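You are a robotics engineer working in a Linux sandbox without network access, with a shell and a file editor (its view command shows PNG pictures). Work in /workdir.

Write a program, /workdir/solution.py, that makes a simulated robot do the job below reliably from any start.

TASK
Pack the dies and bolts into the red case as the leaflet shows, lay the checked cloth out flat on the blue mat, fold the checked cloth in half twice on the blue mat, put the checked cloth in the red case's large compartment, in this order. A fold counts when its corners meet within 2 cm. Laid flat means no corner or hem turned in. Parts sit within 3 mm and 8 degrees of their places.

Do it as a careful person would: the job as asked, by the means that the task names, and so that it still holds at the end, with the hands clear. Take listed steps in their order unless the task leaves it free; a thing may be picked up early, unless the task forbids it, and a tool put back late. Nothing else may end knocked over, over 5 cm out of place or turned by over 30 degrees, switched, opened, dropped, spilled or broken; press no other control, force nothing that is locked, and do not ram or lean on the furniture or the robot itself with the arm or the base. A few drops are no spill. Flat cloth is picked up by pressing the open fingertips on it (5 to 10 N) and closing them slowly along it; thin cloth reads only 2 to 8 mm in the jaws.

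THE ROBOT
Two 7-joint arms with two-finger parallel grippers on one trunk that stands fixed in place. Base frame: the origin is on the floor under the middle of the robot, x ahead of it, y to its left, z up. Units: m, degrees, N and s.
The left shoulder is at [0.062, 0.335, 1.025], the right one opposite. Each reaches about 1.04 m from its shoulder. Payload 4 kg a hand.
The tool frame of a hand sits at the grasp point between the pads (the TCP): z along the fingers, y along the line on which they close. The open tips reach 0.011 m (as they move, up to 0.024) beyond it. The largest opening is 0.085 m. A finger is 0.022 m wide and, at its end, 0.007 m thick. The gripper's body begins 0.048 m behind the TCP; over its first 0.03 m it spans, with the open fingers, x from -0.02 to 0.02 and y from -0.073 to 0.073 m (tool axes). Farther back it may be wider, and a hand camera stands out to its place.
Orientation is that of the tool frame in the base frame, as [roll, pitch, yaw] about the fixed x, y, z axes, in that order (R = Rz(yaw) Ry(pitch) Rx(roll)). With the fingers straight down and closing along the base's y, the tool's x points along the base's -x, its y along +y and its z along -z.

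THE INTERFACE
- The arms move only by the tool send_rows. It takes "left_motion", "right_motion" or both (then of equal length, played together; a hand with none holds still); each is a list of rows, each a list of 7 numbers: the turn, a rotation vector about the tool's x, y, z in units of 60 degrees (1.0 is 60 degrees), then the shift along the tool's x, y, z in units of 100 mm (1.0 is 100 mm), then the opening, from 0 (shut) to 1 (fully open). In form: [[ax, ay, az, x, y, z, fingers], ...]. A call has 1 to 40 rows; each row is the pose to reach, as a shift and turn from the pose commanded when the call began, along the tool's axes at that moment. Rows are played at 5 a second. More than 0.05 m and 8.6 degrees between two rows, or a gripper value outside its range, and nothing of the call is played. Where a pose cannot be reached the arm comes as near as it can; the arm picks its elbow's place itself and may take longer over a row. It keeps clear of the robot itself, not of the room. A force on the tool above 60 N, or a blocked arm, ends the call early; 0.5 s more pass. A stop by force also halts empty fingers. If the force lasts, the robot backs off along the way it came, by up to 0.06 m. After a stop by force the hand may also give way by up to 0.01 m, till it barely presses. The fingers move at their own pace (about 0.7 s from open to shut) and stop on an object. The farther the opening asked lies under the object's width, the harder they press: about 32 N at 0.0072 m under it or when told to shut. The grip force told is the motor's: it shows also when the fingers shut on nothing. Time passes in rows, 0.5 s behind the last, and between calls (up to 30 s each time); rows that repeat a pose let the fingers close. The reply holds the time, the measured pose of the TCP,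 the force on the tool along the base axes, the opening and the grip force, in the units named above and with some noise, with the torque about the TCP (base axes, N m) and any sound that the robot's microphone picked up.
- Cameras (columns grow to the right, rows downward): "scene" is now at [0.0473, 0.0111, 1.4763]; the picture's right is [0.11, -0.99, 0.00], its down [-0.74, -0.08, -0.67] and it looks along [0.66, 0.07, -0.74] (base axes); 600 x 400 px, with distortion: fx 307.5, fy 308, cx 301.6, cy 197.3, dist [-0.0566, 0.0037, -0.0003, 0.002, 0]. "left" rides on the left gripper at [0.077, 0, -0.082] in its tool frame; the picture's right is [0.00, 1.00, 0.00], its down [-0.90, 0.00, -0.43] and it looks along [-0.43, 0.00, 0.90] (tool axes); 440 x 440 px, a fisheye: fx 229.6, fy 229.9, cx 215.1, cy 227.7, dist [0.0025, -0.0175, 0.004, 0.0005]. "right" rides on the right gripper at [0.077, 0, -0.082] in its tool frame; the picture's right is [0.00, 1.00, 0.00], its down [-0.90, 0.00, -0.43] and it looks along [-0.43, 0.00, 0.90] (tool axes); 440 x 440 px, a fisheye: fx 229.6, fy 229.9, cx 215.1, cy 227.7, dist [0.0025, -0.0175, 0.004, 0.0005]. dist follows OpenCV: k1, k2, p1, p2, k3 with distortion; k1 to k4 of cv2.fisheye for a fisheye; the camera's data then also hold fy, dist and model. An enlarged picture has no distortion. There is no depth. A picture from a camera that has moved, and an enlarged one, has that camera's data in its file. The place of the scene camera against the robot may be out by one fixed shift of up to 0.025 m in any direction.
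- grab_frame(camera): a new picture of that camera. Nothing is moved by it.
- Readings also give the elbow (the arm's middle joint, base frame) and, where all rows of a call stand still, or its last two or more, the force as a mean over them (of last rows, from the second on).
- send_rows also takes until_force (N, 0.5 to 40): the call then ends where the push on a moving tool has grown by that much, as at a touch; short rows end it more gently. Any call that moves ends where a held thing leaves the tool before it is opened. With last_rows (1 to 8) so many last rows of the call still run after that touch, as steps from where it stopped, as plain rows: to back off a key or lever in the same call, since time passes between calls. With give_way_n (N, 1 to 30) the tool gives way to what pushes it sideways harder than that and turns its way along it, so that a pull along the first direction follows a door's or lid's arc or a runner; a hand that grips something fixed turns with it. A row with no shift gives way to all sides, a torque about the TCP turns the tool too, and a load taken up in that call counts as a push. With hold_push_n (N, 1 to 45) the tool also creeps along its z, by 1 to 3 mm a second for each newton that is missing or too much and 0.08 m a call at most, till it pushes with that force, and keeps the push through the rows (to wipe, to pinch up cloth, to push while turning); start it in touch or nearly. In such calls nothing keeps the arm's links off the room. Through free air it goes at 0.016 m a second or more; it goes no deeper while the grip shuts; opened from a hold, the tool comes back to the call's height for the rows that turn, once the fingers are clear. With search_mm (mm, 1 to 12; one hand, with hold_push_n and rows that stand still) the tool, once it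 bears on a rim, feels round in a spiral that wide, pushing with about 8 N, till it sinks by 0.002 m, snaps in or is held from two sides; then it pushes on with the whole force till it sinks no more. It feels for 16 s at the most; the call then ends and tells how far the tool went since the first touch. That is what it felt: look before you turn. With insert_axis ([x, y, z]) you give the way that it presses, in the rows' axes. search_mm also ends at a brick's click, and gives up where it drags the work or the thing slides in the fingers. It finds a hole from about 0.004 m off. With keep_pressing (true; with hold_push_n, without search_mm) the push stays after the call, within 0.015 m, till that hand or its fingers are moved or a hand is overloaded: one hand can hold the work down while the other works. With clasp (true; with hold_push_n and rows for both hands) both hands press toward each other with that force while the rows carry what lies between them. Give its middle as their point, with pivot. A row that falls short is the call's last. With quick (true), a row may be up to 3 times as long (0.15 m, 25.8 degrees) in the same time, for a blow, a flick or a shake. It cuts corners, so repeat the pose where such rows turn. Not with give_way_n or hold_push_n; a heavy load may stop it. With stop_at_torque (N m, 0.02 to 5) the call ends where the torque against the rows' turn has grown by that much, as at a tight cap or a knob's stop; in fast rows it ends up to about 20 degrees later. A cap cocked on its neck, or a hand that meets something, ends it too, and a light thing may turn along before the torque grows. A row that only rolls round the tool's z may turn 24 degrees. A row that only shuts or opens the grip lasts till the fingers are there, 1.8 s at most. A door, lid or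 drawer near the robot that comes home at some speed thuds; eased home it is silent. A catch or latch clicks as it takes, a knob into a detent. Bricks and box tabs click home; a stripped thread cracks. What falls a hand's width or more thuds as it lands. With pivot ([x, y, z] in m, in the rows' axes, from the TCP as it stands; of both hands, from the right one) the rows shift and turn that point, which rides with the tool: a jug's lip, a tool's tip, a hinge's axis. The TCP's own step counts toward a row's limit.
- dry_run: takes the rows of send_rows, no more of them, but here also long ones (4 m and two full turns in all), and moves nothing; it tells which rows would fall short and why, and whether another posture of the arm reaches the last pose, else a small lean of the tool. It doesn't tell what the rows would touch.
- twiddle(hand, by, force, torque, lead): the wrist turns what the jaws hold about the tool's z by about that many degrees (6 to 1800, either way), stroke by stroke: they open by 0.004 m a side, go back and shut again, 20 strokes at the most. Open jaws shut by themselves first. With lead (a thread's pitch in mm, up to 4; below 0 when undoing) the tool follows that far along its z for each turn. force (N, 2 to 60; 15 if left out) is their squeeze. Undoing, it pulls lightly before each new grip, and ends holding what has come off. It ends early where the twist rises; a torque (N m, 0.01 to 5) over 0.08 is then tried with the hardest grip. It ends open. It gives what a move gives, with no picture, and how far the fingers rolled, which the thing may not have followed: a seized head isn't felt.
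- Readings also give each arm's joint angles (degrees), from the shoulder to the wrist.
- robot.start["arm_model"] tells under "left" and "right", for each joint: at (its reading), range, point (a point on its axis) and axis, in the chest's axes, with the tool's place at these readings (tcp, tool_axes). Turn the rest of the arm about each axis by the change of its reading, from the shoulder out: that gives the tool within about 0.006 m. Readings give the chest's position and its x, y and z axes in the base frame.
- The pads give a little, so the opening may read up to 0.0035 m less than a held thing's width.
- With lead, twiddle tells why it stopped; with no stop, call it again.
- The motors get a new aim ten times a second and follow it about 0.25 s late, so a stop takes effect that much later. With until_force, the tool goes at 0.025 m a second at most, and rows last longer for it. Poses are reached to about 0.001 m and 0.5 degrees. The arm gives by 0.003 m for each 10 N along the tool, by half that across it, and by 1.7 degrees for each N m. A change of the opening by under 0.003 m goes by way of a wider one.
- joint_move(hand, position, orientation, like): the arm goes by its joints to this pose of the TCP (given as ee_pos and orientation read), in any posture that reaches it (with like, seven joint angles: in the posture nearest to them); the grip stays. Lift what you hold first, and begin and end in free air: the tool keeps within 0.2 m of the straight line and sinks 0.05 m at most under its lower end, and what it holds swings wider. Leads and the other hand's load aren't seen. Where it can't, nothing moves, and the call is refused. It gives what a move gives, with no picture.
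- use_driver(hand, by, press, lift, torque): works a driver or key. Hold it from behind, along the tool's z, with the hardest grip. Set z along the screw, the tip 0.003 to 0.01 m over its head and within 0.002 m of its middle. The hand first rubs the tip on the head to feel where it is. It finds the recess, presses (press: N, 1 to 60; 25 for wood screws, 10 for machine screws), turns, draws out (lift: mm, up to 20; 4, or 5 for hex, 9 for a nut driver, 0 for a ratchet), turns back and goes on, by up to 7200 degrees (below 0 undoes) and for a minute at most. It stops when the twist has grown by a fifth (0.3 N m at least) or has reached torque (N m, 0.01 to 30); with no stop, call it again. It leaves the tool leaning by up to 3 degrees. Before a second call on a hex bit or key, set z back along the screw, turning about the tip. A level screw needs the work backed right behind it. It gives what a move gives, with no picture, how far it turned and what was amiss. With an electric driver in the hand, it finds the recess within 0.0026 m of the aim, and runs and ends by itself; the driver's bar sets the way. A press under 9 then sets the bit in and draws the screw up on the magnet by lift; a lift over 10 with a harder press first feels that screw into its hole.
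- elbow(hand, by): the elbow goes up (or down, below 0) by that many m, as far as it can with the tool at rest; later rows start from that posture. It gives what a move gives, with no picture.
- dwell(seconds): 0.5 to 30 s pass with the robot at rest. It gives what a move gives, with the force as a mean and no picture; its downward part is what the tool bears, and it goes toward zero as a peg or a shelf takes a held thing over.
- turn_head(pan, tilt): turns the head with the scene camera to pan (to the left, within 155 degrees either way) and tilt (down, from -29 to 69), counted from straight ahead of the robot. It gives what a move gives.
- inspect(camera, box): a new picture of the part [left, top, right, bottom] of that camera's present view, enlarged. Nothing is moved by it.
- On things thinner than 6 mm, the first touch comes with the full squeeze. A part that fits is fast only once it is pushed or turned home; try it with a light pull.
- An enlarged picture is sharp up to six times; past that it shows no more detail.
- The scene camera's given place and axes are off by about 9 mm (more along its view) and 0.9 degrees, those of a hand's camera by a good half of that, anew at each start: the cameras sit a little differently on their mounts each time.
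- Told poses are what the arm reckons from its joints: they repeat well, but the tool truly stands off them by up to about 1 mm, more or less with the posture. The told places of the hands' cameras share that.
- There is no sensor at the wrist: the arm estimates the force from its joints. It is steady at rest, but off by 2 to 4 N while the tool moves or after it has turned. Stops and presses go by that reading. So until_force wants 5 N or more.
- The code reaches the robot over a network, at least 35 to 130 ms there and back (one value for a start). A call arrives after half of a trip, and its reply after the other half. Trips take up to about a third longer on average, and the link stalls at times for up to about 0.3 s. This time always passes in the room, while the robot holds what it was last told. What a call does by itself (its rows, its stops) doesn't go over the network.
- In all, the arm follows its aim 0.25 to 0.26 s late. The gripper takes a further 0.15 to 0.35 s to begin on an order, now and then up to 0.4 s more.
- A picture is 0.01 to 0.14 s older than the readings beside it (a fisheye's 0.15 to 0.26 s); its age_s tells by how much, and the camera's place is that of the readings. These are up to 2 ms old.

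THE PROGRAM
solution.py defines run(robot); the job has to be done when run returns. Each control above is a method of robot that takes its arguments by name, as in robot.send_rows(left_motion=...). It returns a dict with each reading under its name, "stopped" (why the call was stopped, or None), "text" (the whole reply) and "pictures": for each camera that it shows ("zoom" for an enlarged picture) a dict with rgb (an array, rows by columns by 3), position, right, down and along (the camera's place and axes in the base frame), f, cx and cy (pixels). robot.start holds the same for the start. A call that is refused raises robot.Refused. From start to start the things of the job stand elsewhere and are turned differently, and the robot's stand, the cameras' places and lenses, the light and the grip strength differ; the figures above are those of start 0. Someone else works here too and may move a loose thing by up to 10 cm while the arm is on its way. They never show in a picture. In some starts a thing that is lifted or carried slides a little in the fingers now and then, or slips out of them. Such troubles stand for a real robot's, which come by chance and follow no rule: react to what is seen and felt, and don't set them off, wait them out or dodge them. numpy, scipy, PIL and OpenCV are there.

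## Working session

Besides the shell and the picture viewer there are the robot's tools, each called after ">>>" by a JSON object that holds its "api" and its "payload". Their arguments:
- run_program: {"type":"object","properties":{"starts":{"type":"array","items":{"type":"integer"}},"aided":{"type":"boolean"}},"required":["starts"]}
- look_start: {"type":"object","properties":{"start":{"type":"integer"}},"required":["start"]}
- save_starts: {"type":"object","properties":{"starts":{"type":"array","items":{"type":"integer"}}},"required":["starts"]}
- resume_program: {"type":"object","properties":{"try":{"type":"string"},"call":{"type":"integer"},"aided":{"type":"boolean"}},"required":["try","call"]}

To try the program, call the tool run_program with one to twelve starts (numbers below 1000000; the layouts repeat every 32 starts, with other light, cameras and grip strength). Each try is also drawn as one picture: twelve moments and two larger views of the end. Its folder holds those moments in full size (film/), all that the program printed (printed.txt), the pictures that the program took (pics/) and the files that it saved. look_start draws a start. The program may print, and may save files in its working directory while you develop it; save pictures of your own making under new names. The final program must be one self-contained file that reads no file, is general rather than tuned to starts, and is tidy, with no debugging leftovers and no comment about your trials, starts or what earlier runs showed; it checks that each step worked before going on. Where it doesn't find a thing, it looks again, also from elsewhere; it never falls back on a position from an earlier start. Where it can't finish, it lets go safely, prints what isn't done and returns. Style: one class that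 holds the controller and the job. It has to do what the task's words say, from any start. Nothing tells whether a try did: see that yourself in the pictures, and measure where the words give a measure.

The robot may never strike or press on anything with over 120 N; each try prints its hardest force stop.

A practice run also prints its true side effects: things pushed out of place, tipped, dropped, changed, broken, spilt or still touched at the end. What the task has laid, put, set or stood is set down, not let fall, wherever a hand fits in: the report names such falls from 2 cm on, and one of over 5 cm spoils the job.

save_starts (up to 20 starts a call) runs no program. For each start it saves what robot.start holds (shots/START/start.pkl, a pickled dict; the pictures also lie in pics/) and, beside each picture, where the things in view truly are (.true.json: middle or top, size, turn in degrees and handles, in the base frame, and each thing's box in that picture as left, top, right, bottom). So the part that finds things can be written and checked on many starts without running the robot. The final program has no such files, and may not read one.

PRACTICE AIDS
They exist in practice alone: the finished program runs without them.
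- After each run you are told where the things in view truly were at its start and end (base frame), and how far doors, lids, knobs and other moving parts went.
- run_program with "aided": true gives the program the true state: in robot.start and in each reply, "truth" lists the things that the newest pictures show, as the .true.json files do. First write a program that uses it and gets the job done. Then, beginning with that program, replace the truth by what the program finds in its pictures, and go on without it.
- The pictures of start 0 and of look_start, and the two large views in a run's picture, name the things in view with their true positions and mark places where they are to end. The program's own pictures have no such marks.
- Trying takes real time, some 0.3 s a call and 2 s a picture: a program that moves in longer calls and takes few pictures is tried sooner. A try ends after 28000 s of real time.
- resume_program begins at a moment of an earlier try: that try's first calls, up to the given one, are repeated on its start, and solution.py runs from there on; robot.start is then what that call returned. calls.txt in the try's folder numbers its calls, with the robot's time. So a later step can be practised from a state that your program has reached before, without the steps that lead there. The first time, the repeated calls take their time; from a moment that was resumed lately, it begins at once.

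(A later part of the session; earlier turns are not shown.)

```bash
cd /workdir && head -c 29000 src/40_cloth.py
```

```text
    # ------------------------------------------------------------------ seeing the cloth

    def look_at_cloth(self):
        """Looks down on the mat and makes out the cloth on it; None if it is not there."""
        hand, other, middle = self.near_hand, self.far_hand, np.zeros(2)
        square_on = -self.outward(hand, middle)
        self.travel({hand: self.viewpoint(hand, middle, 0.17, 0.36, square_on),
                     other: self.rest[other]})
        return self.cloth_in(self.enlarge(hand, at_height(level_grid(middle, MAT_HALF, 0.01), 0)))

    def red_lines(self, rgb):
        """How much thin red lines stand out in a map's colours."""
        red = cv2.GaussianBlur(np.nan_to_num(np.maximum(redness(rgb), 0)), (0, 0), 0.8)
        return cv2.morphologyEx(red, cv2.MORPH_TOPHAT, disc(5))

    def cloth_in(self, picture):
        ground = level_grid((0, 0), MAP_HALF, MAP_STEP)
        rgb = self.colours(picture, at_height(ground, 0.004))
        blue = cv2.GaussianBlur(blueness(rgb), (0, 0), 0.8)
        if (blue <= 0.1).sum() < 2000:
            return None
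        level = 0.35 * np.median(blue[blue > 0.19]) + 0.65 * np.median(blue[blue <= 0.1])
        mask = cv2.morphologyEx((blue < level).astype(np.uint8), cv2.MORPH_OPEN, disc(1))
        mask = ndimage.binary_fill_holes(largest_patch(mask)).astype(np.uint8)
        contour = cv2.findContours(mask, cv2.RETR_EXTERNAL, cv2.CHAIN_APPROX_NONE)[0][0][:, 0]
        outline = ground[contour[:, 1], contour[:, 0]]
        area = cv2.contourArea(outline.astype(np.float32), oriented=True)
        outline = ndimage.gaussian_filter1d(outline[::1 if area > 0 else -1], 1.2, 0, mode="wrap")
        depth = ndimage.distance_transform_edt(np.pad(mask, 1), MAP_STEP)[1:-1, 1:-1]
        cloth = Cloth(depth.astype(np.float32), self.red_lines(rgb), outline, abs(area), [])
        return cloth._replace(tips=self.tips_of(cloth))

    def tips_of(self, cloth):
        """The places where the outline turns sharply."""
        outline = cloth.outline
        ahead = bearing(np.roll(outline, -14, axis=0) - outline)
        turn = wrap(ahead - bearing(outline - np.roll(outline, 14, axis=0)))
        tips = []
        peaks = (turn > 30) & (turn >= ndimage.maximum_filter1d(turn, 29, mode="wrap"))
        for index in np.flatnonzero(peaks):
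            near = np.roll(outline, -index, axis=0)
            if any(length(tip.point - near[0]) < 0.01 for tip in tips):
                continue
            first, last = bearing(near[22] - near[4]), bearing(near[-22] - near[-4])
            angle = (last - first) % 360
            tip = Tip(near[0], first + angle / 2, angle, False)
            tips.append(tip._replace(corner=self.is_corner(cloth, tip)))
        return tips

    def four_corners(self, cloth):
        """The points of the outline that reach farthest into its bounding rectangle's corners."""
        angle = cv2.minAreaRect(cloth.outline.astype(np.float32))[2]
        diagonals = direction(wrap(angle, 90) + np.array([45, 135, 225, 315]))
        return cloth.outline[np.argmax(diagonals @ cloth.outline.T, axis=1)]

    def flaw(self, cloth, size):
        """How far the outline strays from a rectangle of the given size, in and out together."""
        def beyond(place):
            past = np.abs(turned(cloth.outline - place[:2], -place[2])) - np.divide(size, 2)
            return length(np.maximum(past, 0)) + np.minimum(past.max(1), 0)

        centre, _, angle = cv2.minAreaRect(cloth.outline.astype(np.float32))
        place = least_squares(beyond, [*centre, wrap(angle, 90)], x_scale=(1, 1, 500)).x
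        corners = place[:2] + turned(combinations((-0.5, 0.5), (-0.5, 0.5)) * size, place[2])
        blunt = length(corners[:, None] - cloth.outline).min(1).max() / np.sqrt(2)
        return max(beyond(place).max(), 0) + max(-beyond(place).min(), blunt)

    def middle_lines(self, cloth):
        """The two lines that halve the cloth: from its left to its right edge, and near to far."""
        corners = self.four_corners(cloth)
        middles = (corners + np.roll(corners, -1, axis=0)) / 2
        lines = [first + np.linspace(-0.2, 1.2, 500)[:, None] * (last - first)
                 for first, last in (middles[::2], middles[1::2])]
        return [line[on_map(cloth.depth, line) > 0.0005][[0, -1]] for line in lines]

    # ------------------------------------------------------------------ holding the cloth

    def cheapest(self, hand, poses, costs, count=40):
        """The cheapest usable ones of rows of poses, with their costs."""
        found = []
        for batch in np.array_split(np.argsort(costs), len(costs) // 150 + 1):
            found.extend(batch[self.usable(hand, poses[batch])])
            if len(found) >= count:
                break
        found = np.array(found[:3 * count], int)
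        return poses[found], costs[found]

    def touch_choices(self, hand, spots, headings, costs, gap, pitches=LEANS):
        """Poses with the fingertips on the mat, given a spot and a cost for each of some headings."""
        index, pitches = combinations(range(len(headings)), pitches).astype(int).T
        spots = np.broadcast_to(spots, (len(headings), 2))[index]
        headings, costs = np.array(headings)[index], np.broadcast_to(costs, len(headings))[index]
        poses = touching(at_height(spots, MAT_TOP), headings, pitches, 0, gap)
        wound = np.abs(wrap(headings - self.outward(hand, spots)))
        return self.cheapest(hand, poses, costs + 0.8 * np.abs(pitches) + 0.1 * wound)

    def spot_choices(self, hand, spot, gap, pitches=LEANS):
        """Poses with the fingertips on one spot of the mat, turned any way."""
        headings = self.outward(hand, spot) + np.arange(-90, 91, 15.0)
        return self.touch_choices(hand, spot, headings, 0, gap, pitches)

    def tip_choices(self, hand, cloth, point, heading, gap):
        """Poses for a pinch as near to a point as leaves both fingertips well on the cloth."""
        headings = heading + np.arange(-180, 180, 15.0)
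        near = level_grid(point, 0.06, 0.002).reshape(-1, 2)
        ahead, aside = direction(headings)[:, None], direction(headings + 90)[:, None]
        depth = np.min([on_map(cloth.depth, near + side * offset) for side in (1, -1)
                        for offset in (aside * (gap / 2 + 0.004), ahead * 0.015)], axis=0)
        off = length(near - point) + 10 * np.maximum(gap / 4 - depth, 0)
        costs = 0.8 * np.abs(wrap(headings - heading, 180)) + 1000 * off.min(1)
        return self.touch_choices(hand, near[off.argmin(1)], headings, costs, gap)

    def hold_choices(self, hand, point, heading, pitch):
        """Poses that hold the cloth at a point, the less turned from the given angles the better."""
        turns, pitches, rolls = combinations(np.arange(-120, 121, 15), np.arange(-24, 66, 12),
                                             np.arange(-48, 49, 12)).T
        poses = touching(point, heading + turns, pitches, rolls, 0)
        poses[:, Z] += 0.008 * np.abs(np.sin(np.radians(rolls)))
        costs = np.abs(turns) + 0.5 * np.abs(pitches - pitch) + 0.8 * np.abs(rolls)
        return self.cheapest(hand, poses, costs)

    def pair_up(self, choices):
        """The cheapest poses, one from each hand's choices, that keep the arms apart."""
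        if not all(len(poses) for poses, _ in choices.values()):
            return None, np.inf
        balls = {hand: self.arm_balls(hand, self.postures(hand, poses)[0], poses)
                 for hand, (poses, _) in choices.items()}
        cost = choices["left"][1][:, None] + choices["right"][1]
        for batch in np.array_split(np.argsort(cost, axis=None), cost.size // 300 + 1):
            left, right = np.unravel_index(batch, cost.shape)
            apart = self.arms_clearance(balls["left"][left], balls["right"][right]) > 0.012
            if apart.any():
                left, right = left[apart][0], right[apart][0]
                poses = choices["left"][0][left], choices["right"][0][right]
                return dict(zip(HANDS, poses)), cost[left, right]
        return None, np.inf

    def handiest(self, choices):
        """Of both hands' choices the cheapest pose, by its hand."""
        hands = [hand for hand in HANDS if len(choices[hand][0])]
        if not hands:
            raise RuntimeError("the cloth is out of reach")
        hand = min(hands, key=lambda hand: choices[hand][1][0])
        return {hand: choices[hand][0][0]}

    def has_cloth(self, hand):
        return self.gap[hand] == 0 and self.width(hand) > 0.0009

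    def hover_over(self, poses):
        """Takes hands to just above the poses, an idle hand out of the way; returns where they are."""
        hover = {hand: changed(pose, -tool_axes(pose)[:, 2] * 0.005) for hand, pose in poses.items()}
        self.travel({**self.rest, **hover}, 0.09)
        return hover

    def pinch(self, poses, toward=None):
        """Presses open fingertips on the cloth and shuts them slowly; True if all have cloth.

        A fingertip on the side of the given point stays where it is, so as not to pull there."""
        hover = self.hover_over(poses)
        ways = {}
        for hand, pose in hover.items():
            closing = direction(pose[HEADING] + 90)
            share = 0 if toward is None else closing @ unit(toward - fingertips(pose)[:2])
            gaps = pose[GAP] * np.array([1, 1, 1, 1, 1, 0.8, 0.6, 0.4, 0.2, 0, 0])
            ways[hand] = [changed(pose, at_height(closing * share * (pose[GAP] - late) / 2, 0), gap=gap)
                          for late, gap in zip(gaps, gaps[1:])]
        self.move(ways, hold_push_n=8)
        self.move({hand: [changed(self.pose(hand), UP * 0.012)] * 2 for hand in poses})
        return all(self.has_cloth(hand) for hand in poses)

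    def stroke(self, poses, shifts, force):
        """Presses fingertips on the cloth and slides each by its shift."""
        hover = self.hover_over(poses)
        self.move({hand: [pose] * 4 + [changed(pose, at_height(shift, 0))]
                   for (hand, pose), shift in zip(hover.items(), shifts)}, 0.007, hold_push_n=force)
        self.move({hand: [changed(self.pose(hand), UP * 0.04)] for hand in poses})

    def let_go(self, hands, gap=PINCH_GAP, sweep=(0, 0)):
        """Opens the hands by a gap and lifts them; a sweep on the way lays the pinched ridge over."""
        sweep = at_height(sweep, 0)
        poses = {hand: changed(self.pose(hand), sweep / 6, gap=min(self.width(hand) + gap, OPEN))
                 for hand in hands}
        self.move({hand: [pose] * 3 + [changed(pose, sweep + UP * z) for z in (0.002, 0.04)]
                   for hand, pose in poses.items()}, 0.013)

    def plan_carry(self, poses, stations, turn=0.0):
        """Ways on which hands take the cloth through stations (a point for each hand), and a cost."""
        ways, worst = {hand: [] for hand in poses}, 0.0
        for station in stations:
            chosen, cost = self.pair_up({
                hand: self.hold_choices(hand, point, pose[HEADING] + turn, min(pose[PITCH], 24))
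                for (hand, pose), point in zip(poses.items(), station)})
            if chosen is None:
                return None, np.inf
            worst = max(worst, cost)
            for hand, pose in chosen.items():
                ways[hand].append(pose)
        return ways, worst

    def carry(self, poses, stations, turn=0.0, step=0.03):
        """Takes the cloth, pinched in the given poses, through stations; True if it stays held."""
        ways, _ = self.plan_carry(poses, stations, turn)
        if ways is None:
            raise RuntimeError("the arms cannot carry the cloth that way")
        self.go(ways, step=step)
        return all(self.has_cloth(hand) for hand in poses)

    def abreast(self, middles, across, span):
        """Stations for both hands on either side of the middles, the left one toward `across`."""
        half = at_height(direction(across) * span / 2, 0)
        return [(middle + half, middle - half) for middle in middles]

    def trailing(self, end, heading, hang, drag):
        """Points through which a hanging cloth is laid down, drawn straight on the way.

        Its lower edge comes down on a shallow slope, so that it trails and does not tuck under."""
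        profile = [(hang + drag + 0.04, hang + 0.04), (hang + drag + 0.035, hang + 0.012),
                   (hang + drag - 0.035, hang - 0.018), (drag, 0.025), (0, 0.007)]
        return [at_height(end - back * direction(heading), z) for back, z in profile]

    def strain(self, stations):
        """A cost for how far out, and how far across each other, stations take the arms."""
        shoulders = np.array([self.shoulder(hand)[:2] for hand in HANDS])
        points = np.array(stations)[..., :2]
        crossed = np.abs(wrap(bearing(points[:, 0] - points[:, 1]) - bearing(shoulders[0] - shoulders[1])))
        out = np.maximum(length(points - shoulders).max(0) - 0.7, 0)
        if crossed.max() > 110 or out.max() > 0.26:
            return np.inf
        return 1000 * (out ** 2).sum() + 2 * max(crossed.max() - 45, 0)

    # ------------------------------------------------------------------ spreading the cloth

    def trail_out(self, spot):
        """Lifts the cloth by one spot and trails it out across the mat: a corner comes last."""
        poses = self.handiest({hand: self.spot_choices(hand, spot, 0.04) for hand in HANDS})
        hand, = poses
        if self.pinch(poses):
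            heading = 180 + 45 * np.sign(self.shoulder(hand)[Y])
            points = self.trailing(0.13 * direction(heading), heading, 0.28, 0.06)
            self.carry(poses, [[point] for point in (at_height(0.8 * spot, 0.25), *points)],
                       wrap(self.outward(hand, np.zeros(2)) - poses[hand][HEADING]), 0.035)
        self.let_go([hand])

    def hem_ends(self, cloth, tip):
        """The far ends of the two nearly straight stretches of outline that meet at a tip."""
        start = np.argmin(length(cloth.outline - tip.point))
        for sense in (1, -1):
            run = np.roll(cloth.outline, -start, axis=0)[::sense][4:230]
            bend = np.abs(wrap(bearing(run[10:] - run[:-10]) - bearing(run[10:] - tip.point)))
            yield run[np.argmax(np.append(bend, 99) > 30)]

    def pairs_to_lift(self, cloth):
        """Pairs of points to lift the cloth by, with the odds that they lie on one hem."""
        pairs = []
        for first, second in itertools.combinations(cloth.tips, 2):
            chord = second.point - first.point
            slants = wrap(np.array([first.inward - bearing(chord), bearing(-chord) - second.inward]))
            askew = min(np.abs(wrap(slants - side)).max() for side in (45, -45))
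            odds = (0.1, 0.3, 1.0)[first.corner + second.corner] * np.interp(askew, (15, 45), (1, 0.5))
            odds *= np.interp(length(chord), (0.07, 0.1, 0.25, 0.275, 0.3), (0, 0.8, 1, 1, 0.05))
            pairs.append((odds, np.array([first.point, second.point])))
        for tip in cloth.tips:
            for end in self.hem_ends(cloth, tip) if tip.corner else ():
                odds = np.interp(length(end - tip.point), (0.09, 0.12, 0.2), (0, 0.45, 0.7))
                pairs.append((odds, np.array([tip.point, end])))
        for points in self.lifted_by[-1:]:
            pairs = [(odds * (0.3 if odds < 0.8 and length(pair[:, None] - points).min(1).max() < 0.06
                              else 1), pair) for odds, pair in pairs]
        return sorted((pair for pair in pairs if pair[0] > 0.12), key=lambda pair: -pair[0])

    def plan_spread(self, cloth, points, gap):
        """How to lift the cloth by two points, the left hand's first, and which way to lay it.

        It is laid toward the side that the held hem faces, or that hem would end turned over."""
        chord = bearing(points[0] - points[1])
        facing = np.sign((points.mean(0) - cloth.outline.mean(0)) @ direction(chord + 90))
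        options = []
        for across in (0, 90, 180):
            heading = across + 90 * facing
            middles = self.trailing(CLOTH_PLACE + 0.125 * direction(heading), heading, 0.24, 0.035)
            cost = self.strain(self.abreast(middles, across, 0.22)) + 0.3 * abs(wrap(across - chord))
            options.append((cost + self.strain([points]), across, middles))
        cost, across, middles = min(options, key=lambda option: option[0])
        if np.isinf(cost):
            return cost, None, across, middles
        poses, awkward = self.pair_up({
            hand: self.tip_choices(hand, cloth, point, chord + 90, gap)
            for hand, point in zip(HANDS, points)})
        return cost + awkward, poses, across, middles

    def span(self):
        return length(fingertips(self.pose("left")) - fingertips(self.pose("right")))

    def draw_taut(self, across):
        """Moves the hands apart till the cloth pulls, or as far as one hem could reach."""
        outward = at_height(direction(across), 0) * max(CLOTH_SIDE - self.span(), 0.002) / 2
        self.move({hand: [changed(self.pose(hand), sign * outward)]
                   for hand, sign in zip(HANDS, (1, -1))}, 0.004, until_force=5)

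    def spread_once(self, cloth, gap):
        """Lifts the cloth in both hands and lays it down again; False if a pinch missed."""
        plans = [(odds, *self.plan_spread(cloth, points, gap))
                 for odds, pair in self.pairs_to_lift(cloth)[:5] for points in (pair, pair[::-1])]
        plans = [plan for plan in plans if np.isfinite(plan[1])]
        if not plans:
            self.trail_out(self.spot_by_edge(cloth))
            return True
        odds, cost, poses, across, middles = max(plans, key=lambda plan: plan[0] - plan[1] / 600)
        self.note("PAIR", odds, cost, across, [fingertips(p)[:2] for p in poses.values()], [p[3:5] for p in poses.values()])
        caught = self.pinch(poses, np.mean([fingertips(pose)[:2] for pose in poses.values()], axis=0))
        if caught:
            left, right = (fingertips(self.pose(hand)) for hand in HANDS)
            turn = wrap(across - bearing(left - right))
            lift = [at_height((left + right) / 4, 0.2), at_height(middles[0] / 2, 0.29)]
            span = min(self.span() - 0.005, 0.22)
            if self.carry(poses, self.abreast(lift, across, span), turn, 0.035):
                self.draw_taut(across)
            self.note("SPAN", self.span(), [self.width(h) for h in HANDS])
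            stations = self.abreast(middles, across, self.span() - 0.008)
            self.carry(poses, stations, turn)
            self.lifted_by.append(np.array(stations[-1])[:, :2])
        self.let_go(HANDS)
        return caught

    def spot_by_edge(self, cloth):
        """Some spot of the cloth, near its outline, that has room for both fingertips."""
        ground = level_grid((0, 0), MAP_HALF, MAP_STEP)
        spots = ground[np.abs(cloth.depth - min(0.026, cloth.depth.max())) < 0.002]
        return spots[self.chance.integers(len(spots))]

    def smooth(self, cloth):
        """Draws the cloth a little way across the mat by two corners: its wrinkles sink flat."""
        corners = self.four_corners(cloth)
        middle = corners.mean(0)
        hems = np.stack([corners, np.roll(corners, -1, axis=0)], axis=1)
        hem = hems[np.argmax((hems.mean(1) - middle) @ (CLOTH_PLACE - middle))]
        ahead = unit(hem.mean(0) - middle)
        way = ahead * np.clip((CLOTH_PLACE - middle) @ ahead + 0.012, 0.02, 0.04)
        plans = [(*self.pair_up({hand: self.spot_choices(hand, spot, 0.002)
                                 for hand, spot in zip(HANDS, spots)}), spots)
                 for spots in (middle + 0.84 * (ends - middle) for ends in (hem, hem[::-1]))]
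        poses, _, spots = min(plans, key=lambda plan: plan[1])
        if poses:
            self.stroke(poses, way + 0.007 * unit(spots - spots.mean(0)), 6)

    def spread_cloth(self):
        """Lays the cloth out flat on the mat and returns it as seen."""
        gap, flaws = PINCH_GAP, []
        for _ in range(30):
            cloth = self.look_at_cloth()
            if cloth is None or cloth.area < 0.014:
                self.trail_out(self.find_heap())
                continue
            flaws.append(self.flaw(cloth, (CLOTH_SIDE, CLOTH_SIDE)))
            if flaws[-1] < 0.011:
                return cloth
            if cloth.area > 0.88 * CLOTH_SIDE ** 2 and (len(flaws) < 2 or flaws[-1] < 0.8 * flaws[-2]):
                self.smooth(cloth)
            else:
                gap = PINCH_GAP if self.spread_once(cloth, gap) else min(gap + 0.005, 0.045)
                flaws.clear()
        raise RuntimeError("the cloth does not come to lie flat")

    # ------------------------------------------------------------------ folding and stowing

    def crease_choices(self, hand, end, inward, at_open_edge):
        """Poses for a pinch across a crease, near one end.

        Where two layers lie open, the fingers' lowest edge has to be on the very rim."""
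        spot = end + 0.014 * direction(inward)
        if not at_open_edge:
            return self.touch_choices(hand, spot, (inward, inward + 180), (0, 10), PINCH_GAP)
        return self.touch_choices(hand, spot, (inward,), 0, PINCH_GAP, range(30, 55, 6))

    def plan_fold(self, ends, heading, open_end):
        """How the left and the right hand take the ends of a crease and lay it toward a heading."""
        chord = bearing(ends[0] - ends[1])
        turn = wrap(heading + 90 - chord, 180) if heading else wrap(90 - chord)
        end = FOLDED_PLACE + (CLOTH_SIDE / 4 - 0.015) * direction(heading)
        stations = self.abreast(self.trailing(end, heading, CLOTH_SIDE / 2 - 0.013, 0.03),
                                chord + turn, length(ends[0] - ends[1]) - 0.03)
        if abs(turn) > 120 or np.isinf(self.strain([at_height(ends, 0), *stations])):
            return np.inf, None, stations, turn
        poses, cost = self.pair_up({
            hand: self.crease_choices(hand, end, inward, np.array_equal(end, open_end))
            for hand, end, inward in zip(HANDS, ends, (chord + 180, chord))})
        if poses:
            cost += 0.3 * abs(turn) + self.plan_carry(poses, stations, turn)[1]
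        return cost, poses, stations, turn

    def fold(self, creases, heading, open_end=None):
        """Lifts the cloth at both ends of the handiest crease, so that its halves hang side by
        side, and lays it down with the crease toward the heading.  Returns it as seen then."""
        plans = [self.plan_fold(ends, heading, open_end)
                 for crease in creases for ends in (crease, crease[::-1])]
        cost, poses, stations, turn = min(plans, key=lambda plan: plan[0])
        if np.isinf(cost):
            raise RuntimeError("the arms cannot reach the crease")
        self.note("FOLD", cost, turn, [fingertips(p)[:2] for p in poses.values()], [p[3:5] for p in poses.values()])
        sweep = np.zeros(2)
        if self.pinch(poses):
            left, right = (fingertips(pose) for pose in poses.values())
            for share in np.linspace(0, 1, int(abs(turn) / 25) + 2)[:-1]:
                middle = (left + right) / 2 * (1 - share) + np.mean(stations[0], axis=0) * share
                self.carry(poses, self.abreast([at_height(middle, 0.16)], bearing(left - right) + share * turn,
                                               length(left - right) - 0.002), share * turn, 0.022)
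            self.carry(poses, stations, turn, 0.025)
            sweep = 0.022 * direction(heading)
        self.let_go(HANDS, 0.013, sweep)
        return self.look_at_cloth()

    def bare_lower_layer(self, edge, inward):
        """Slides the upper layer back from the open edge, so that a pinch there takes the lower."""
        poses = self.handiest({hand: self.touch_choices(hand, edge + 0.026 * direction(inward),
                                                        (inward,), 0, 0.002, range(10, 50, 6))
                               for hand in HANDS})
        self.stroke({hand: changed(pose, UP * 0.003) for hand, pose in poses.items()},
                    [0.02 * direction(inward)], 3)

    def pat(self, spot, height):
        """Presses the stacked corners down: they tend to stand up."""
        poses = self.handiest({hand: self.spot_choices(hand, spot, 0.004, range(0, 50, 6))
                               for hand in HANDS})
        self.stroke({hand: changed(pose, UP * height) for hand, pose in poses.items()}, [(0, 0.001)], 3)

    def is_folded(self, cloth, size):
        return cloth is not None and self.flaw(cloth, np.multiply(size, CLOTH_SIDE)) < 0.013

    def fold_twice(self, cloth):
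        """Folds the flat cloth in half twice; returns it as seen, or None where a fold went wrong."""
        for _ in range(3):
            if cloth and cloth.area > 0.9 * CLOTH_SIDE ** 2:
                cloth = self.fold(self.middle_lines(cloth), 0)
        if not self.is_folded(cloth, (0.5, 1)):
            return None
        for _ in range(3):
            if cloth and cloth.area > 0.44 * CLOTH_SIDE ** 2:
                crease = self.middle_lines(cloth)[1]
                self.bare_lower_layer(crease[0], bearing(crease[1] - crease[0]))
                cloth = self.fold([crease], -90, crease[0])
        if not self.is_folded(cloth, (0.5, 0.5)):
            return None
        corners = self.four_corners(cloth)
        self.pat(corners[1] + 0.01 * unit(corners[3] - corners[1]), 0.005)
        return cloth

    def scoop_choices(self, hand, spot, heading, end):
        """Poses with one fingertip on the folded cloth and the other on the mat before its crease."""
        pitches = np.arange(10, 56, 5)
        pitches = pitches[self.usable(hand, touching(end, 0, pitches, 0, 0))]
        poses = touching(at_height(spot, MAT_TOP), heading, pitches, 5, SCOOP_GAP)
        return self.cheapest(hand, poses, pitches) if len(poses) else (poses, pitches)

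    def stow_cloth(self, cloth):
        """Takes the folded cloth by its crease and draws it over the case's wall into the compartment."""
        middle = self.in_case(COMPARTMENT)
        for _ in range(4):
            trailing, crease = self.middle_lines(cloth)[0]
            spot = crease + (SCOOP_GAP / 2 - 0.008) * unit(trailing - crease)
            points = [at_height(self.in_case(COMPARTMENT + (0, ahead)), z) for ahead, z in (
                (0.165, 0.025), (0.115, 0.05), (0.025, 0.05), (-0.025, 0.035), (-0.04, 0.014))]
            poses = self.handiest({
                hand: self.scoop_choices(hand, spot, bearing(crease - trailing) + 90, points[-1])
                for hand in HANDS})
            (hand, pose), = poses.items()
            if self.pinch(poses, trailing):
                self.go({hand: touching(points, self.case[2], pose[PITCH], np.zeros(5), 0)}, step=0.025)
                self.let_go([hand], 0.014, 0.018 * direction(self.case[2] - 90))
                break
            self.let_go([hand])
            cloth = self.look_at_cloth()
        self.pat(middle + (-0.058, 0.062), 0.008)
```

```bash
cd /workdir && cat exp/dev.py exp/e10.py tools/build.py tools/ld.py tools/ed.py tools/fake.py tools/t1.py tools/t2.py tools/cs.py tools/cv.py tools/cl.sh; cat /tmp/t.py
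```

```text
import time, json, pickle, traceback
np.set_printoptions(precision=4, suppress=True, linewidth=200)
class Dev(DieSetJob):
    def __init__(self, robot):
        self.n=0; self.t0=time.time(); self.log=open('log.txt','w'); self.pics=0
        super().__init__(robot)
    def note(self,*a):
        print(f"[{self.n} {self.readings['clock']:.0f}s {time.time()-self.t0:.0f}r]",*a,file=self.log,flush=True)
    def state(self):
        return {k:v for k,v in self.__dict__.items() if k not in('robot','log','readings','first_pictures','t0','pics')}
    def call(self,control,**kw):
        self.n+=1
        r=super().call(control,**kw)
        if control in('grab_frame','inspect'):
            p=dict(next(iter(r['pictures'].values())),camera=kw['camera'])
            pickle.dump(dict(pic=p,state=self.state(),readings={k:v for k,v in self.readings.items() if k!='pictures'}),open(f'p{self.n:03d}.pkl','wb'))
            self.note(' ',control,kw)
        else:
            hs=[h for h in HANDS if h+'_motion' in kw or kw.get('hand')==h]
            self.note(' ',control,{k:(len(v) if 'motion' in k else v) for k,v in kw.items() if k not in('position','orientation','like','hand')},*[f"{h[0]}{self.pose(h).round(4)} F{r[h+'_ft_force']} w{r[h+'_gripper_width']} g{r[h+'_grasp_force']} e{self.to_table(h,r[h+'_elbow'],np.eye(3))[0].round(2)} j{self.joints(h).round().astype(int).tolist()}" for h in hs],(r['stopped'] or '')[:150],{k:v for k,v in r.items() if not k.startswith(('left_','right_','chest','head')) and 'joints allow' not in k and k not in('stopped','text','clock','truth','pictures')} or '')
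        return r
    def true(self,name):
        return [t for t in self.readings.get('truth',[]) if name in t['name']]
    def tt(self,p): return self.to_table(self.near_hand,p,np.eye(3))[0]
    def own(self):
        c=self.true('checked cloth')
        return np.array([self.tt(p) for p in c[0]['own_corners']]) if c else np.full((4,3),9.)
    def peek(self,box=None):
        p=self.first_pictures['scene']
        px=self.project(p,np.array([[-.2,.25,0],[-.2,-.25,0],[.2,.25,.36],[.2,-.25,.36]]) if box is None else np.array(box))
        self.call('inspect',camera='scene',box=[int(v) for v in (*np.maximum(px.min(0),0),*np.minimum(px.max(0),(600,400)))])
    def look_at_cloth(self,*a,**k):
        c=super().look_at_cloth(*a,**k); t=self.true('checked cloth')
        self.note('CLOTH',c and round(c.area,4),self.own().round(3).tolist(),t and (t[0]['lies_open'],t[0]['top_z']))
        return c
    @classmethod
    def resume(cls,robot,run):
        import glob,re
        if '_' not in run:
            key=lambda d:abs(np.array(pickle.load(open(sorted(glob.glob(d+'/p*.pkl'))[-1],'rb'))['readings']['head pan, tilt'])-robot.start['head pan, tilt']).sum()
            run=min(glob.glob(f'/workdir/runs/{run}_*'),key=key).split('/')[-1]; print(run)
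        s=cls.__new__(cls); d=pickle.load(open(sorted(glob.glob(f'/workdir/runs/{run}/p*.pkl'))[-1],'rb'))
        s.__dict__.update(d['state']); s.robot=robot; s.n=0; s.t0=time.time(); s.log=open('log.txt','w')
        s.readings={**d['readings'],**robot.start}
        st=pickle.load(open(f"/workdir/shots/{run.split('start')[1]}/start.pkl",'rb'))
        s.first_pictures={n:s.prepare(st['pictures'][n],n) for n in s.frame}
        s.gap={h:(s.width(h) if s.readings[h+'_grasp_force']<3 else 0) for h in HANDS}
        return s
class E(Dev):
    SPREADS=8
    def is_corner(self,c,t): return bool(length(self.own()[:,:2]-t.point).min()<.010 and t.angle<125)
    def peek(self,*a):
        super().peek(*a); self.note('HANG',[self.width(h) for h in HANDS],self.own().round(3).tolist())
    def flaw(self,c):
        f=super().flaw(c); self.note('flaw',round(f,4)); return f
    def find_heap(self): return self.tt(self.true('checked cloth')[0]['centre'])[:2]
    def clear_mat(self,T):
        P=[self.tt(t['centre']) for t in T if 'die' in t['name'] and 'case' not in t['name']]
        for i,c in enumerate(P):
            if c[1]<.205:
                h='left'; G=level_grid((-.125,.30),(.055,.06),.01).reshape(-1,2)
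                d=G[np.argmax(length(G[:,None]-np.array(P)[:,:2]).min(1))]; P[i]=np.array([*d,c[2]])
                for pt in range(0,70,5):
                    g=np.array([*c+UP*.015,0,pt,0,.06]); g[0]-=.012*np.sin(np.radians(pt)); g[2]-=.012*(1-np.cos(np.radians(pt))); e=changed(g,P[i]-c)
                    if self.usable(h,np.array([g,e])).all(): break
                self.travel({h:g}); self.move({h:[changed(g,gap=0)]*2+[changed(g,UP*.06,gap=0),changed(e,UP*.06,gap=0),changed(e,gap=0),changed(e,gap=0),e,e]})
def run(robot):
    s=E(robot); T=robot.start['truth']; v=int(robot.start['pictures']['scene']['f']*10)
    try:
        s.find_workplace(); s.travel({s.near_hand:s.rest[s.near_hand]}) if s.near_hand=='right' else 0; s.clear_mat(T); s.readings['truth']=T
        if s.near_hand=='right': s.travel({'left':s.rest['left']})
        s.trail_out(s.find_heap())
        c=s.spread_cloth(); g=(.024,.032)[v%2]; s.note('VAR',g)
        s.fold(s.creases_of(c),np.array([-.06,0]),(0,180),g); c=s.look_at_cloth()
        s.fold(s.creases_of(c)[1:],np.array([-.06,-.05]),(-90,),.04); c=s.look_at_cloth()
    except Exception: s.note(traceback.format_exc()); print('EXC')
import sys,glob
src=''.join(open(f).read() for f in sorted(glob.glob('/workdir/src/*.py')))
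open('/workdir/tools/core.py','w').write(src)
for f in sys.argv[1:]: src+='\n'+open(f).read()
open('/workdir/solution.py','w').write(src)
import sys,pickle,glob,re; sys.path.insert(0,'/workdir/tools')
from core import *
import core
from mont import mont
np.set_printoptions(precision=4,suppress=True,linewidth=200)
class U(pickle.Unpickler):
    def find_class(s,m,n):
        try: return super().find_class(m,n)
        except Exception: return getattr(core,n)
def load(f):
    d=U(open(f,'rb')).load(); s=DieSetJob.__new__(DieSetJob); s.__dict__.update(d['state']); s.readings=d['readings']
    p=s.prepare(d['pic'],d['pic']['camera']); s.cam=p['camera']
    s.tt=lambda q:s.to_table(s.cam,q,np.eye(3))[0]
    s.true=lambda n:[t for t in s.readings.get('truth',[]) if n in t['name']]
    return s,p
def top(s,p,c=(0,0),half=.18,step=.001,z=.003):
    return np.nan_to_num(s.colours(p,at_height(level_grid(c,half,step),z)))[::-1,::-1,::-1].clip(0,255).astype(np.uint8).copy()
def bgr(p): return p['rgb'][...,::-1].astype(np.uint8).copy()
def sub(f,a,b,new):
    f='/workdir/'+f;s=open(f).read();i=s.index(a);j=s.index(b,i+1) if b else len(s);open(f,'w').write(s[:i]+new+s[j:])
def rep(f,a,new):
    f='/workdir/'+f;s=open(f).read();assert s.count(a)==1,(s.count(a),a);open(f,'w').write(s.replace(a,new))
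"""kinematics-only stand-in for the robot, to check plans offline"""
from common import *
from core import *
import time
np.set_printoptions(precision=4,suppress=True,linewidth=200)
class Fake:
    class Refused(Exception): pass
    def __init__(s,n):
        s.start=start(n); s.k=DieSetJob(s); s.r=dict(s.start); s.n=n
        m=[t for t in truth(n) if t['name']=='blue mat'][0]
        s.true=np.array([*m['top'][:2],.74,m['yaw']+90])
        for f in s.k.frame.values(): f[:]=s.true
        s.k.table_ends=[-9,.443]; s.k.readings=s.r; s.worst=1;s.worst2=1; s.t=0; s.swings=0; s.short=0
    def setq(s,h,q,gap=None):
        k=s.k;_,_,p,A=k.chain(h,q[None]);T=Rotation.from_euler('z',s.true[3],degrees=True).as_matrix()
        s.r[h+'_joint angles']=q.tolist();s.r[h+'_ee_pos']=(T@p[0]+s.true[:3]).tolist();s.r[h+'_orientation']=Rotation.from_matrix(T@A[0]).as_euler('xyz',degrees=True).tolist()
        if gap is not None:k.gap[h]=gap;s.r[h+'_gripper_width']=max(gap,.002)
        b=k.arm_balls(h,q[None],k.pose(h)[None]);o=k.other(h)
        s.worst=min(s.worst,k.room_clearance(b)[0]);s.worst2=min(s.worst2,k.arms_clearance(b,k.arm_balls(o,k.joints(o)[None],k.pose(o)[None]))[0])
    def joint_move(s,hand,position,orientation,like):
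        s.t+=np.abs(s.k.joints(hand)-like).max()/20+.8;s.swings+=1
        for q in np.linspace(s.k.joints(hand),like,20): s.setq(hand,q)
        return dict(s.r,stopped=None)
    def send_rows(s,left_motion=None,right_motion=None,**kw):
        M={h:np.array(m) for h,m in(('left',left_motion),('right',right_motion)) if m}
        P={h:s.k.pose(h) for h in M};s.t+=.6
        for h,m in M.items():
            mm=np.vstack([np.zeros(7),m]);R=Rotation.from_rotvec(mm[:,:3]*60,degrees=True)
            lim=3 if kw.get('quick') else 1
            assert length(np.diff(mm[:,3:6],axis=0)).max()<=.5*lim and np.degrees((R[:-1].inv()*R[1:]).magnitude()).max()<=8.6*lim
        for i in range(len(next(iter(M.values())))):
            dt=.2
            for h,m in M.items():
                A=tool_axes(P[h]);e=Rotation.from_matrix(A@Rotation.from_rotvec(m[i,:3]*60,degrees=True).as_matrix()).as_euler('xyz',degrees=True)
                q,ok=s.k.follow(h,s.k.joints(h)[None],np.array([[*(P[h][:3]+A@m[i,3:6]*.1),e[2],-e[1],e[0]-180,0]]),5)
                s.short+=not ok[0]
                dt=max(dt,np.abs(q[0]-s.k.joints(h)).max()/35);s.setq(h,q[0],m[i,6]*OPEN)
            s.t+=dt
        return dict(s.r,stopped=None)
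    def grab_frame(s,camera): return dict(pictures=s.start['pictures'])
if __name__=='__main__':
  for n in range(32):
    f=Fake(n);j=DieSetJob(f);t=time.time()
    P=list(j.first_pictures.values());ok=j.find_mat(P);j.find_table_ends(P);e=j.frame['left']-f.true;ends=np.array(j.table_ends)
    def cal(h,v): j.frame[h]=f.true.copy()
    j.calibrate=cal;ft=j.find_table_ends;j.find_table_ends=lambda p:ft(p) if len(p)==3 else 0
    vp=j.viewpoint
    def vv(*a):
        p=vp(*a)
        if n in(0,1,3):print('   ',a[0],p)
        return p
    j.viewpoint=vv
    j.find_workplace()
    print(n,ok,e,ends,'room %.3f arms %.3f t %.0f swings %d short %d cpu %.1f'%(f.worst,f.worst2,f.t,f.swings,f.short,time.time()-t),[j.rest[h][[0,1,3]] for h in HANDS] if n in(0,1,3,5,24) else '')
from fake import *
def ready(n):
    f=Fake(n);j=DieSetJob(f)
    def cal(h,v): j.frame[h]=f.true.copy()
    j.calibrate=cal;j.find_table_ends=lambda p:0;j.table_ends=[-np.inf,.435];j.note=print;j.peek=lambda:0
    j.find_workplace();return f,j
if __name__=='__main__':
    f,j=ready(0);t=time.time()
    def rep(): print('room %.3f arms %.3f t %.0f swings %d short %d cpu %.1f'%(f.worst,f.worst2,f.t,f.swings,f.short,time.time()-t))
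    h='left'
    for c,turn,sl in(((-.05,.31),0,10),((-.05,.1),0,10),((-.05,.31),45,35),((.14,.28),0,10)):
        c=np.array(c);j.take_turn(h,j.viewpoint(h,c,.15,.3,turn,sl));print(j.pose(h));rep()
    j.pinch({h:j.pinch_choices(h,np.array([.06,.3,0]),0)[0][0]});j.trail(h,-135);rep()
    j.travel({h: j.viewpoint(h, np.zeros(2), 0.17, 0.36), 'right': j.rest['right']});print(j.pose(h));rep()
    cost,poses,pair=j.plan_pair([Tip(np.array([.13,.13]),-135,90,1),Tip(np.array([-.13,-.13]),45,90,1)],90);print(cost,poses)
    j.pinch(poses);rep();j.lay_out(pair,90);rep()
from t1 import *
import sys,traceback
def synth(j,poly):
    def col(p,pts):
        im=np.zeros(pts.shape[:2]+(3,),np.uint8);im[:]=(70,110,160)
        cv2.fillPoly(im,[(((np.array(poly)+MAP_HALF)/MAP_STEP)[:,::-1]).round().astype(np.int32)],(200,190,160));return im.astype(np.float32)
    j.colours=col; j.is_corner=lambda c,t:bool(abs(t.angle-90)<15)
    return j.cloth_in(None)
def rect(x0,x1,y0,y1): return [(x0,y0),(x1,y0),(x1,y1),(x0,y1)]
if __name__=='__main__':
 for n in map(int,sys.argv[1:]):
    f,j=ready(n);t=time.time();print('=====',n); j.note=lambda *a:print('   ',*[np.round(x,2).tolist() if not isinstance(x,str) else x for x in a])
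    def rep(w):
        global t
        j.travel({j.near_hand: j.viewpoint(j.near_hand, np.zeros(2), 0.17, 0.36,-j.outward(j.near_hand,np.zeros(2))), j.far_hand: j.rest[j.far_hand]})
        print(w,'room %.3f arms %.3f t %.0f swings %d short %d cpu %.1f'%(f.worst,f.worst2,f.t,f.swings,f.short,time.time()-t));t=time.time();f.worst=f.worst2=1;f.t=f.swings=f.short=0
    j.draw_taut=lambda a:0
    rep('start')
    for w,fn in (('trail',lambda:j.trail_out(np.array([.15,.28]))),
      ('spread1',lambda:j.spread_once(synth(j,[(-.15,-.13),(0.02,-.1),(.05,.01),(-.02,.05),(-.15,-.04)]),.03)),
      ('spread2',lambda:j.spread_once(synth(j,rect(-.16,.1,-.13,.13)),.03)),
      ('fold1',lambda:j.fold(j.creases_of(synth(j,rect(-.16,.1,-.13,.13))),np.array([-.06,0]),(0,180),.03)),
      ('fold2',lambda:j.fold(j.creases_of(synth(j,rect(-.125,.005,-.13,.13)))[1:],np.array([-.06,-.05]),(-90,),.04))):
        try: fn()
        except RuntimeError as e: print('!!',e)
        rep(w)
import sys,re,glob,ast,numpy as np
for d in sorted(glob.glob(f'/workdir/runs/{sys.argv[1]}*'),key=lambda d:int(d.split('start')[1])):
    o=[]
    L=open(d+'/log.txt').read().splitlines()
    for l in L:
        n=l.split(' ')[0][1:]
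        if 'hold_push' in l and 'search' not in l: o.append('w'+'/'.join('%.1f'%(1000*float(x)) for x in re.findall(r' w([\d.]+)',l)))
        elif '] CLOTH' in l:
            m=re.search(r'CLOTH (\S+) (\[\[.*\]\]) \(?([\d.]*)',l);C=np.array(ast.literal_eval(m[2]))*1000
            D=sorted((np.linalg.norm((C[i]-C[j])[:2]),np.linalg.norm(C[i]-C[j])) for i in range(4) for j in range(i))
            o.append(f'|#{n} {m[3]}'+''.join(' <%.0f,%.0f>'%x for x in D if x[0]<60 and fold))
        elif '] flaw' in l: o.append('f%.0f'%(1000*float(l.split()[-1])))
        elif '] PAIR' in l: o.append('p%.2f'%float(l.split()[4])); fold=False
        elif '] SPAN' in l: o.append('s%.0f'%(1000*float(l.split()[4]))+('!' if re.search(r'0\.0[,\]]|0\.000',l) else ''))
        elif '] FOLD' in l: o.append('FOLD'); fold=True
        elif '] VAR' in l: o.append('V'+l.split('VAR')[1])
        elif 'Error' in l and not l.startswith(' '): o.append(l[:90])
        elif 'stopped' in l and 'as much as was asked' not in l: o.append(f'(#{n} '+l[l.index('stopped'):][15:75]+')')
        elif n=='1': fold=False
    print(d.split('/')[-1],' '.join(o),[l for l in L if l.startswith('[')][-1].split(']')[0])
# cv.py cols scale run:idx,idx run:idx ...  top views of cloth pictures with true corners; run:N+ = all pictures from N on
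import sys; from ld import *
ims=[];lab=[]
cols=int(sys.argv[1]); sc=float(sys.argv[2])
for a in sys.argv[3:]:
    r,_,ix=a.partition(':'); d=glob.glob(f'/workdir/runs/{r.split("_")[0]}_start{r.split("_")[1]}')[0]
    fs=[f for f in sorted(glob.glob(d+'/p*.pkl')) if int(f[-7:-4])>=int(ix[:-1])] if ix.endswith('+') else [f'{d}/p{int(i):03d}.pkl' for i in ix.split(',')]
    for f in fs:
        s,p=load(f)
        if s.cam=='scene' or s.camera_pose(p)[0][2]<.22:
            im=bgr(p); k=400*sc/max(im.shape); im=cv2.resize(im,None,fx=k,fy=k,interpolation=cv2.INTER_AREA)
        else:
            pl,ax=s.camera_pose(p); cy=-.25 if (pl-ax[:,2]*pl[2]/ax[2,2])[1]<-.2 else 0
            im=top(s,p,(0,cy),half=.2,step=.001/sc)
            for t in s.true('checked cloth'):
                for q in t['own_corners']:
                    q=s.tt(q); cv2.circle(im,(int((.2+cy-q[1])*1000*sc),int((.2-q[0])*1000*sc)),3,(0,255,0),1)
        ims.append(im); lab.append(r+' '+f[-7:-4])
mont(ims,cols,'/workdir/view/a.png',1,lab)
#!/bin/bash
# cloth summary + montage of newest run: cl.sh cols scale firstpic
cd /workdir; r=$(ls runs | sort | tail -1); n=${r%%_*}; st=${r##*start}
python3 tools/cs.py $n; grep -E "HANG|CLOTH" runs/$r/log.txt | tail -n +2 | sed 's/0\././g;s/, /,/g' | cut -c1-200
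cd tools; python3 cv.py ${1:-4} ${2:-1} ${n}_$st:${3:-3}+; date +%T
from ld import *
DieSetJob.is_corner=lambda *a:False
for r,i,sz in (('018',11,(1,1)),('018',16,(1,1)),('018',21,(1,1)),('016',20,(1,1)),('016',38,(1,1)),('020',10,(.5,1)),('019',11,(.5,1)),('016',47,(.5,1)),('017',50,(.5,1)),('027',15,(.5,.5)),('020',24,(.5,.5)),('021',17,(.5,.5)),('023',12,(.5,.5)),('013',8,(.5,.5))):
    s,p=load(glob.glob(f'/workdir/runs/{r}*/p{i:03d}.pkl')[0]); c=s.cloth_in(p); print(r,i,round(s.flaw(c,np.multiply(sz,CLOTH_SIDE))*1000,1),round(c.area/CLOTH_SIDE**2,3))
```

```bash
cd /workdir && ls runs; df -h . | tail -1; ls runs/006_* | head -50; cat shots/0/pics/*scene*.true.json | head -c 3000
```

```text
003_start0
004_start0
005_start10
005_start19
005_start25
006_start0
006_start12
006_start13
006_start19
006_start2
006_start4
006_start7
006_start9
007_start7
008_start7
009_start7
010_start7
011_start7
012_start7
013_start7
014_start7
015_start0
015_start1
015_start11
015_start13
015_start15
015_start17
015_start3
015_start4
015_start6
015_start8
016_start11
017_start3
018_start11
019_start11
020_start11
021_start11
022_start11
023_start11
024_start11
025_start11
026_start11
027_start11
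/dev/vda        252G  2.0G   80G   3% /
runs/006_start0:
calls.txt
film
film.png
log.txt
p005.pkl
p007.pkl
p009.pkl
p012.pkl
p014.pkl
p016.pkl
p018.pkl
p020.pkl
p022.pkl
p024.pkl
p026.pkl
p028.pkl
p031.pkl
p033.pkl
p041.pkl
p047.pkl
p051.pkl
p057.pkl
p061.pkl
p067.pkl
pics
printed.txt
solution.py

runs/006_start12:
calls.txt
film
film.png
log.txt
p005.pkl
p007.pkl
p009.pkl
p012.pkl
p014.pkl
p016.pkl
p018.pkl
p020.pkl
p022.pkl
p024.pkl
p026.pkl
p028.pkl
p031.pkl
p033.pkl
p041.pkl
pics
{"time_s": 0.0, "things": [{"name": "small socket die", "centre": [0.655, 0.152, 0.753], "size": [0.03, 0.03, 0.022], "yaw": -171.0, "tilt": 0, "foot_top_z": [0.742, 0.764], "box": [273, 210, 283, 222]}, {"name": "small spigot die", "centre": [0.769, 0.407, 0.751], "size": [0.024, 0.024, 0.022], "yaw": -178.0, "tilt": 0, "foot_top_z": [0.74, 0.762], "box": [206, 183, 213, 191]}, {"name": "medium socket die", "centre": [0.614, 0.371, 0.752], "size": [0.035, 0.035, 0.024], "yaw": 76.0, "tilt": 0, "foot_top_z": [0.74, 0.764], "box": [199, 214, 212, 228]}, {"name": "medium spigot die", "centre": [0.58, 0.109, 0.754], "size": [0.029, 0.029, 0.024], "yaw": -173.0, "tilt": 0, "foot_top_z": [0.742, 0.766], "box": [283, 231, 293, 243]}, {"name": "large socket die", "centre": [0.651, 0.44, 0.753], "size": [0.042, 0.042, 0.027], "yaw": 52.0, "tilt": 0, "foot_top_z": [0.74, 0.767], "box": [181, 204, 196, 218]}, {"name": "large spigot die", "centre": [0.711, 0.267, 0.753], "size": [0.036, 0.036, 0.027], "yaw": -32.0, "tilt": 0, "foot_top_z": [0.74, 0.767], "box": [240, 195, 251, 207]}, {"name": "die bolt", "centre": [0.615, 0.31, 0.761], "size": [0.013, 0.013, 0.043], "yaw": -170.0, "tilt": 0, "foot_top_z": [0.74, 0.783], "box": [221, 215, 227, 226]}, {"name": "die bolt", "centre": [0.56, 0.465, 0.761],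 "size": [0.013, 0.013, 0.043], "yaw": -113.0, "tilt": 0, "foot_top_z": [0.74, 0.783], "box": [165, 225, 173, 236]}, {"name": "checked cloth", "centre": [0.848, 0.345, 0.755], "corners": [[0.854, 0.205, 0.745], [0.894, 0.272, 0.748], [0.844, 0.443, 0.744], [0.753, 0.369, 0.742]], "top_z": 0.795, "own_corners": [[0.811, 0.43, 0.741], [0.884, 0.404, 0.746], [0.824, 0.227, 0.743], [0.753, 0.369, 0.742]], "lies_open": 0.31, "box": [205, 157, 271, 192]}, {"name": "blue mat", "top": [0.697, 0.06, 0.742], "size": [0.356, 0.366], "yaw": -90.0}, {"name": "red case's large compartment", "top": [0.629, -0.245, 0.744], "size": [0.176, 0.174], "yaw": -90.0}]}
```

```bash
cd /workdir && python3 tools/build.py && cp /tmp/t.py tools/t4.py && cd tools && python3 t4.py; cat common.py mont.py
```

```text
018 11 22.3 0.928
018 16 10.0 0.976
018 21 6.2 0.974
016 20 17.1 0.94
016 38 23.3 0.935
020 10 5.4 0.504
019 11 15.9 0.497
016 47 9.3 0.478
017 50 8.6 0.477
027 15 10.8 0.252
020 24 9.9 0.259
021 17 8.4 0.25
023 12 21.6 0.275
013 8 10.6 0.263
import json,pickle,numpy as np,cv2
def truth(s):
    T={}
    for c in ['scene','left','right']:
        for t in json.load(open(f'/workdir/shots/{s}/pics/000_{c}.true.json'))['things']:
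            T[(t['name'],tuple(t.get('centre',t.get('top'))))]=t
    return list(T.values())
def start(s): return pickle.load(open(f'/workdir/shots/{s}/start.pkl','rb'))
def loadpic(path):
    path=path.replace('.png','').replace('.json','')
    d=json.load(open(path+'.json'))
    for k in ('position','right','down','along','dist'):
        if k in d: d[k]=np.array(d[k],float)
    d['rgb']=cv2.imread(path+'.png')[:,:,::-1].copy()
    return d
import sys,cv2,numpy as np
def mont(ims,cols,out,scale=1,labels=None):
    ims=[cv2.resize(i,None,fx=scale,fy=scale,interpolation=cv2.INTER_CUBIC if scale>1 else cv2.INTER_AREA) if scale!=1 else i.copy() for i in ims]
    h=max(i.shape[0] for i in ims);w=max(i.shape[1] for i in ims)
    rows=(len(ims)+cols-1)//cols
    M=np.zeros((rows*h,cols*w,3),np.uint8)
    for k,i in enumerate(ims):
        if i.ndim==2: i=cv2.cvtColor(i,cv2.COLOR_GRAY2BGR)
        if labels: cv2.putText(i,str(labels[k]),(3,14),0,0.45,(0,255,255),1)
        M[k//cols*h:k//cols*h+i.shape[0],k%cols*w:k%cols*w+i.shape[1]]=i
    cv2.imwrite(out,M)
if __name__=='__main__':
    out,cols,scale=sys.argv[1],int(sys.argv[2]),float(sys.argv[3])
    fs=sys.argv[4:]
    mont([cv2.imread(f) for f in fs],cols,out,scale,[f.replace('/pics','')[-28:] for f in fs])
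```

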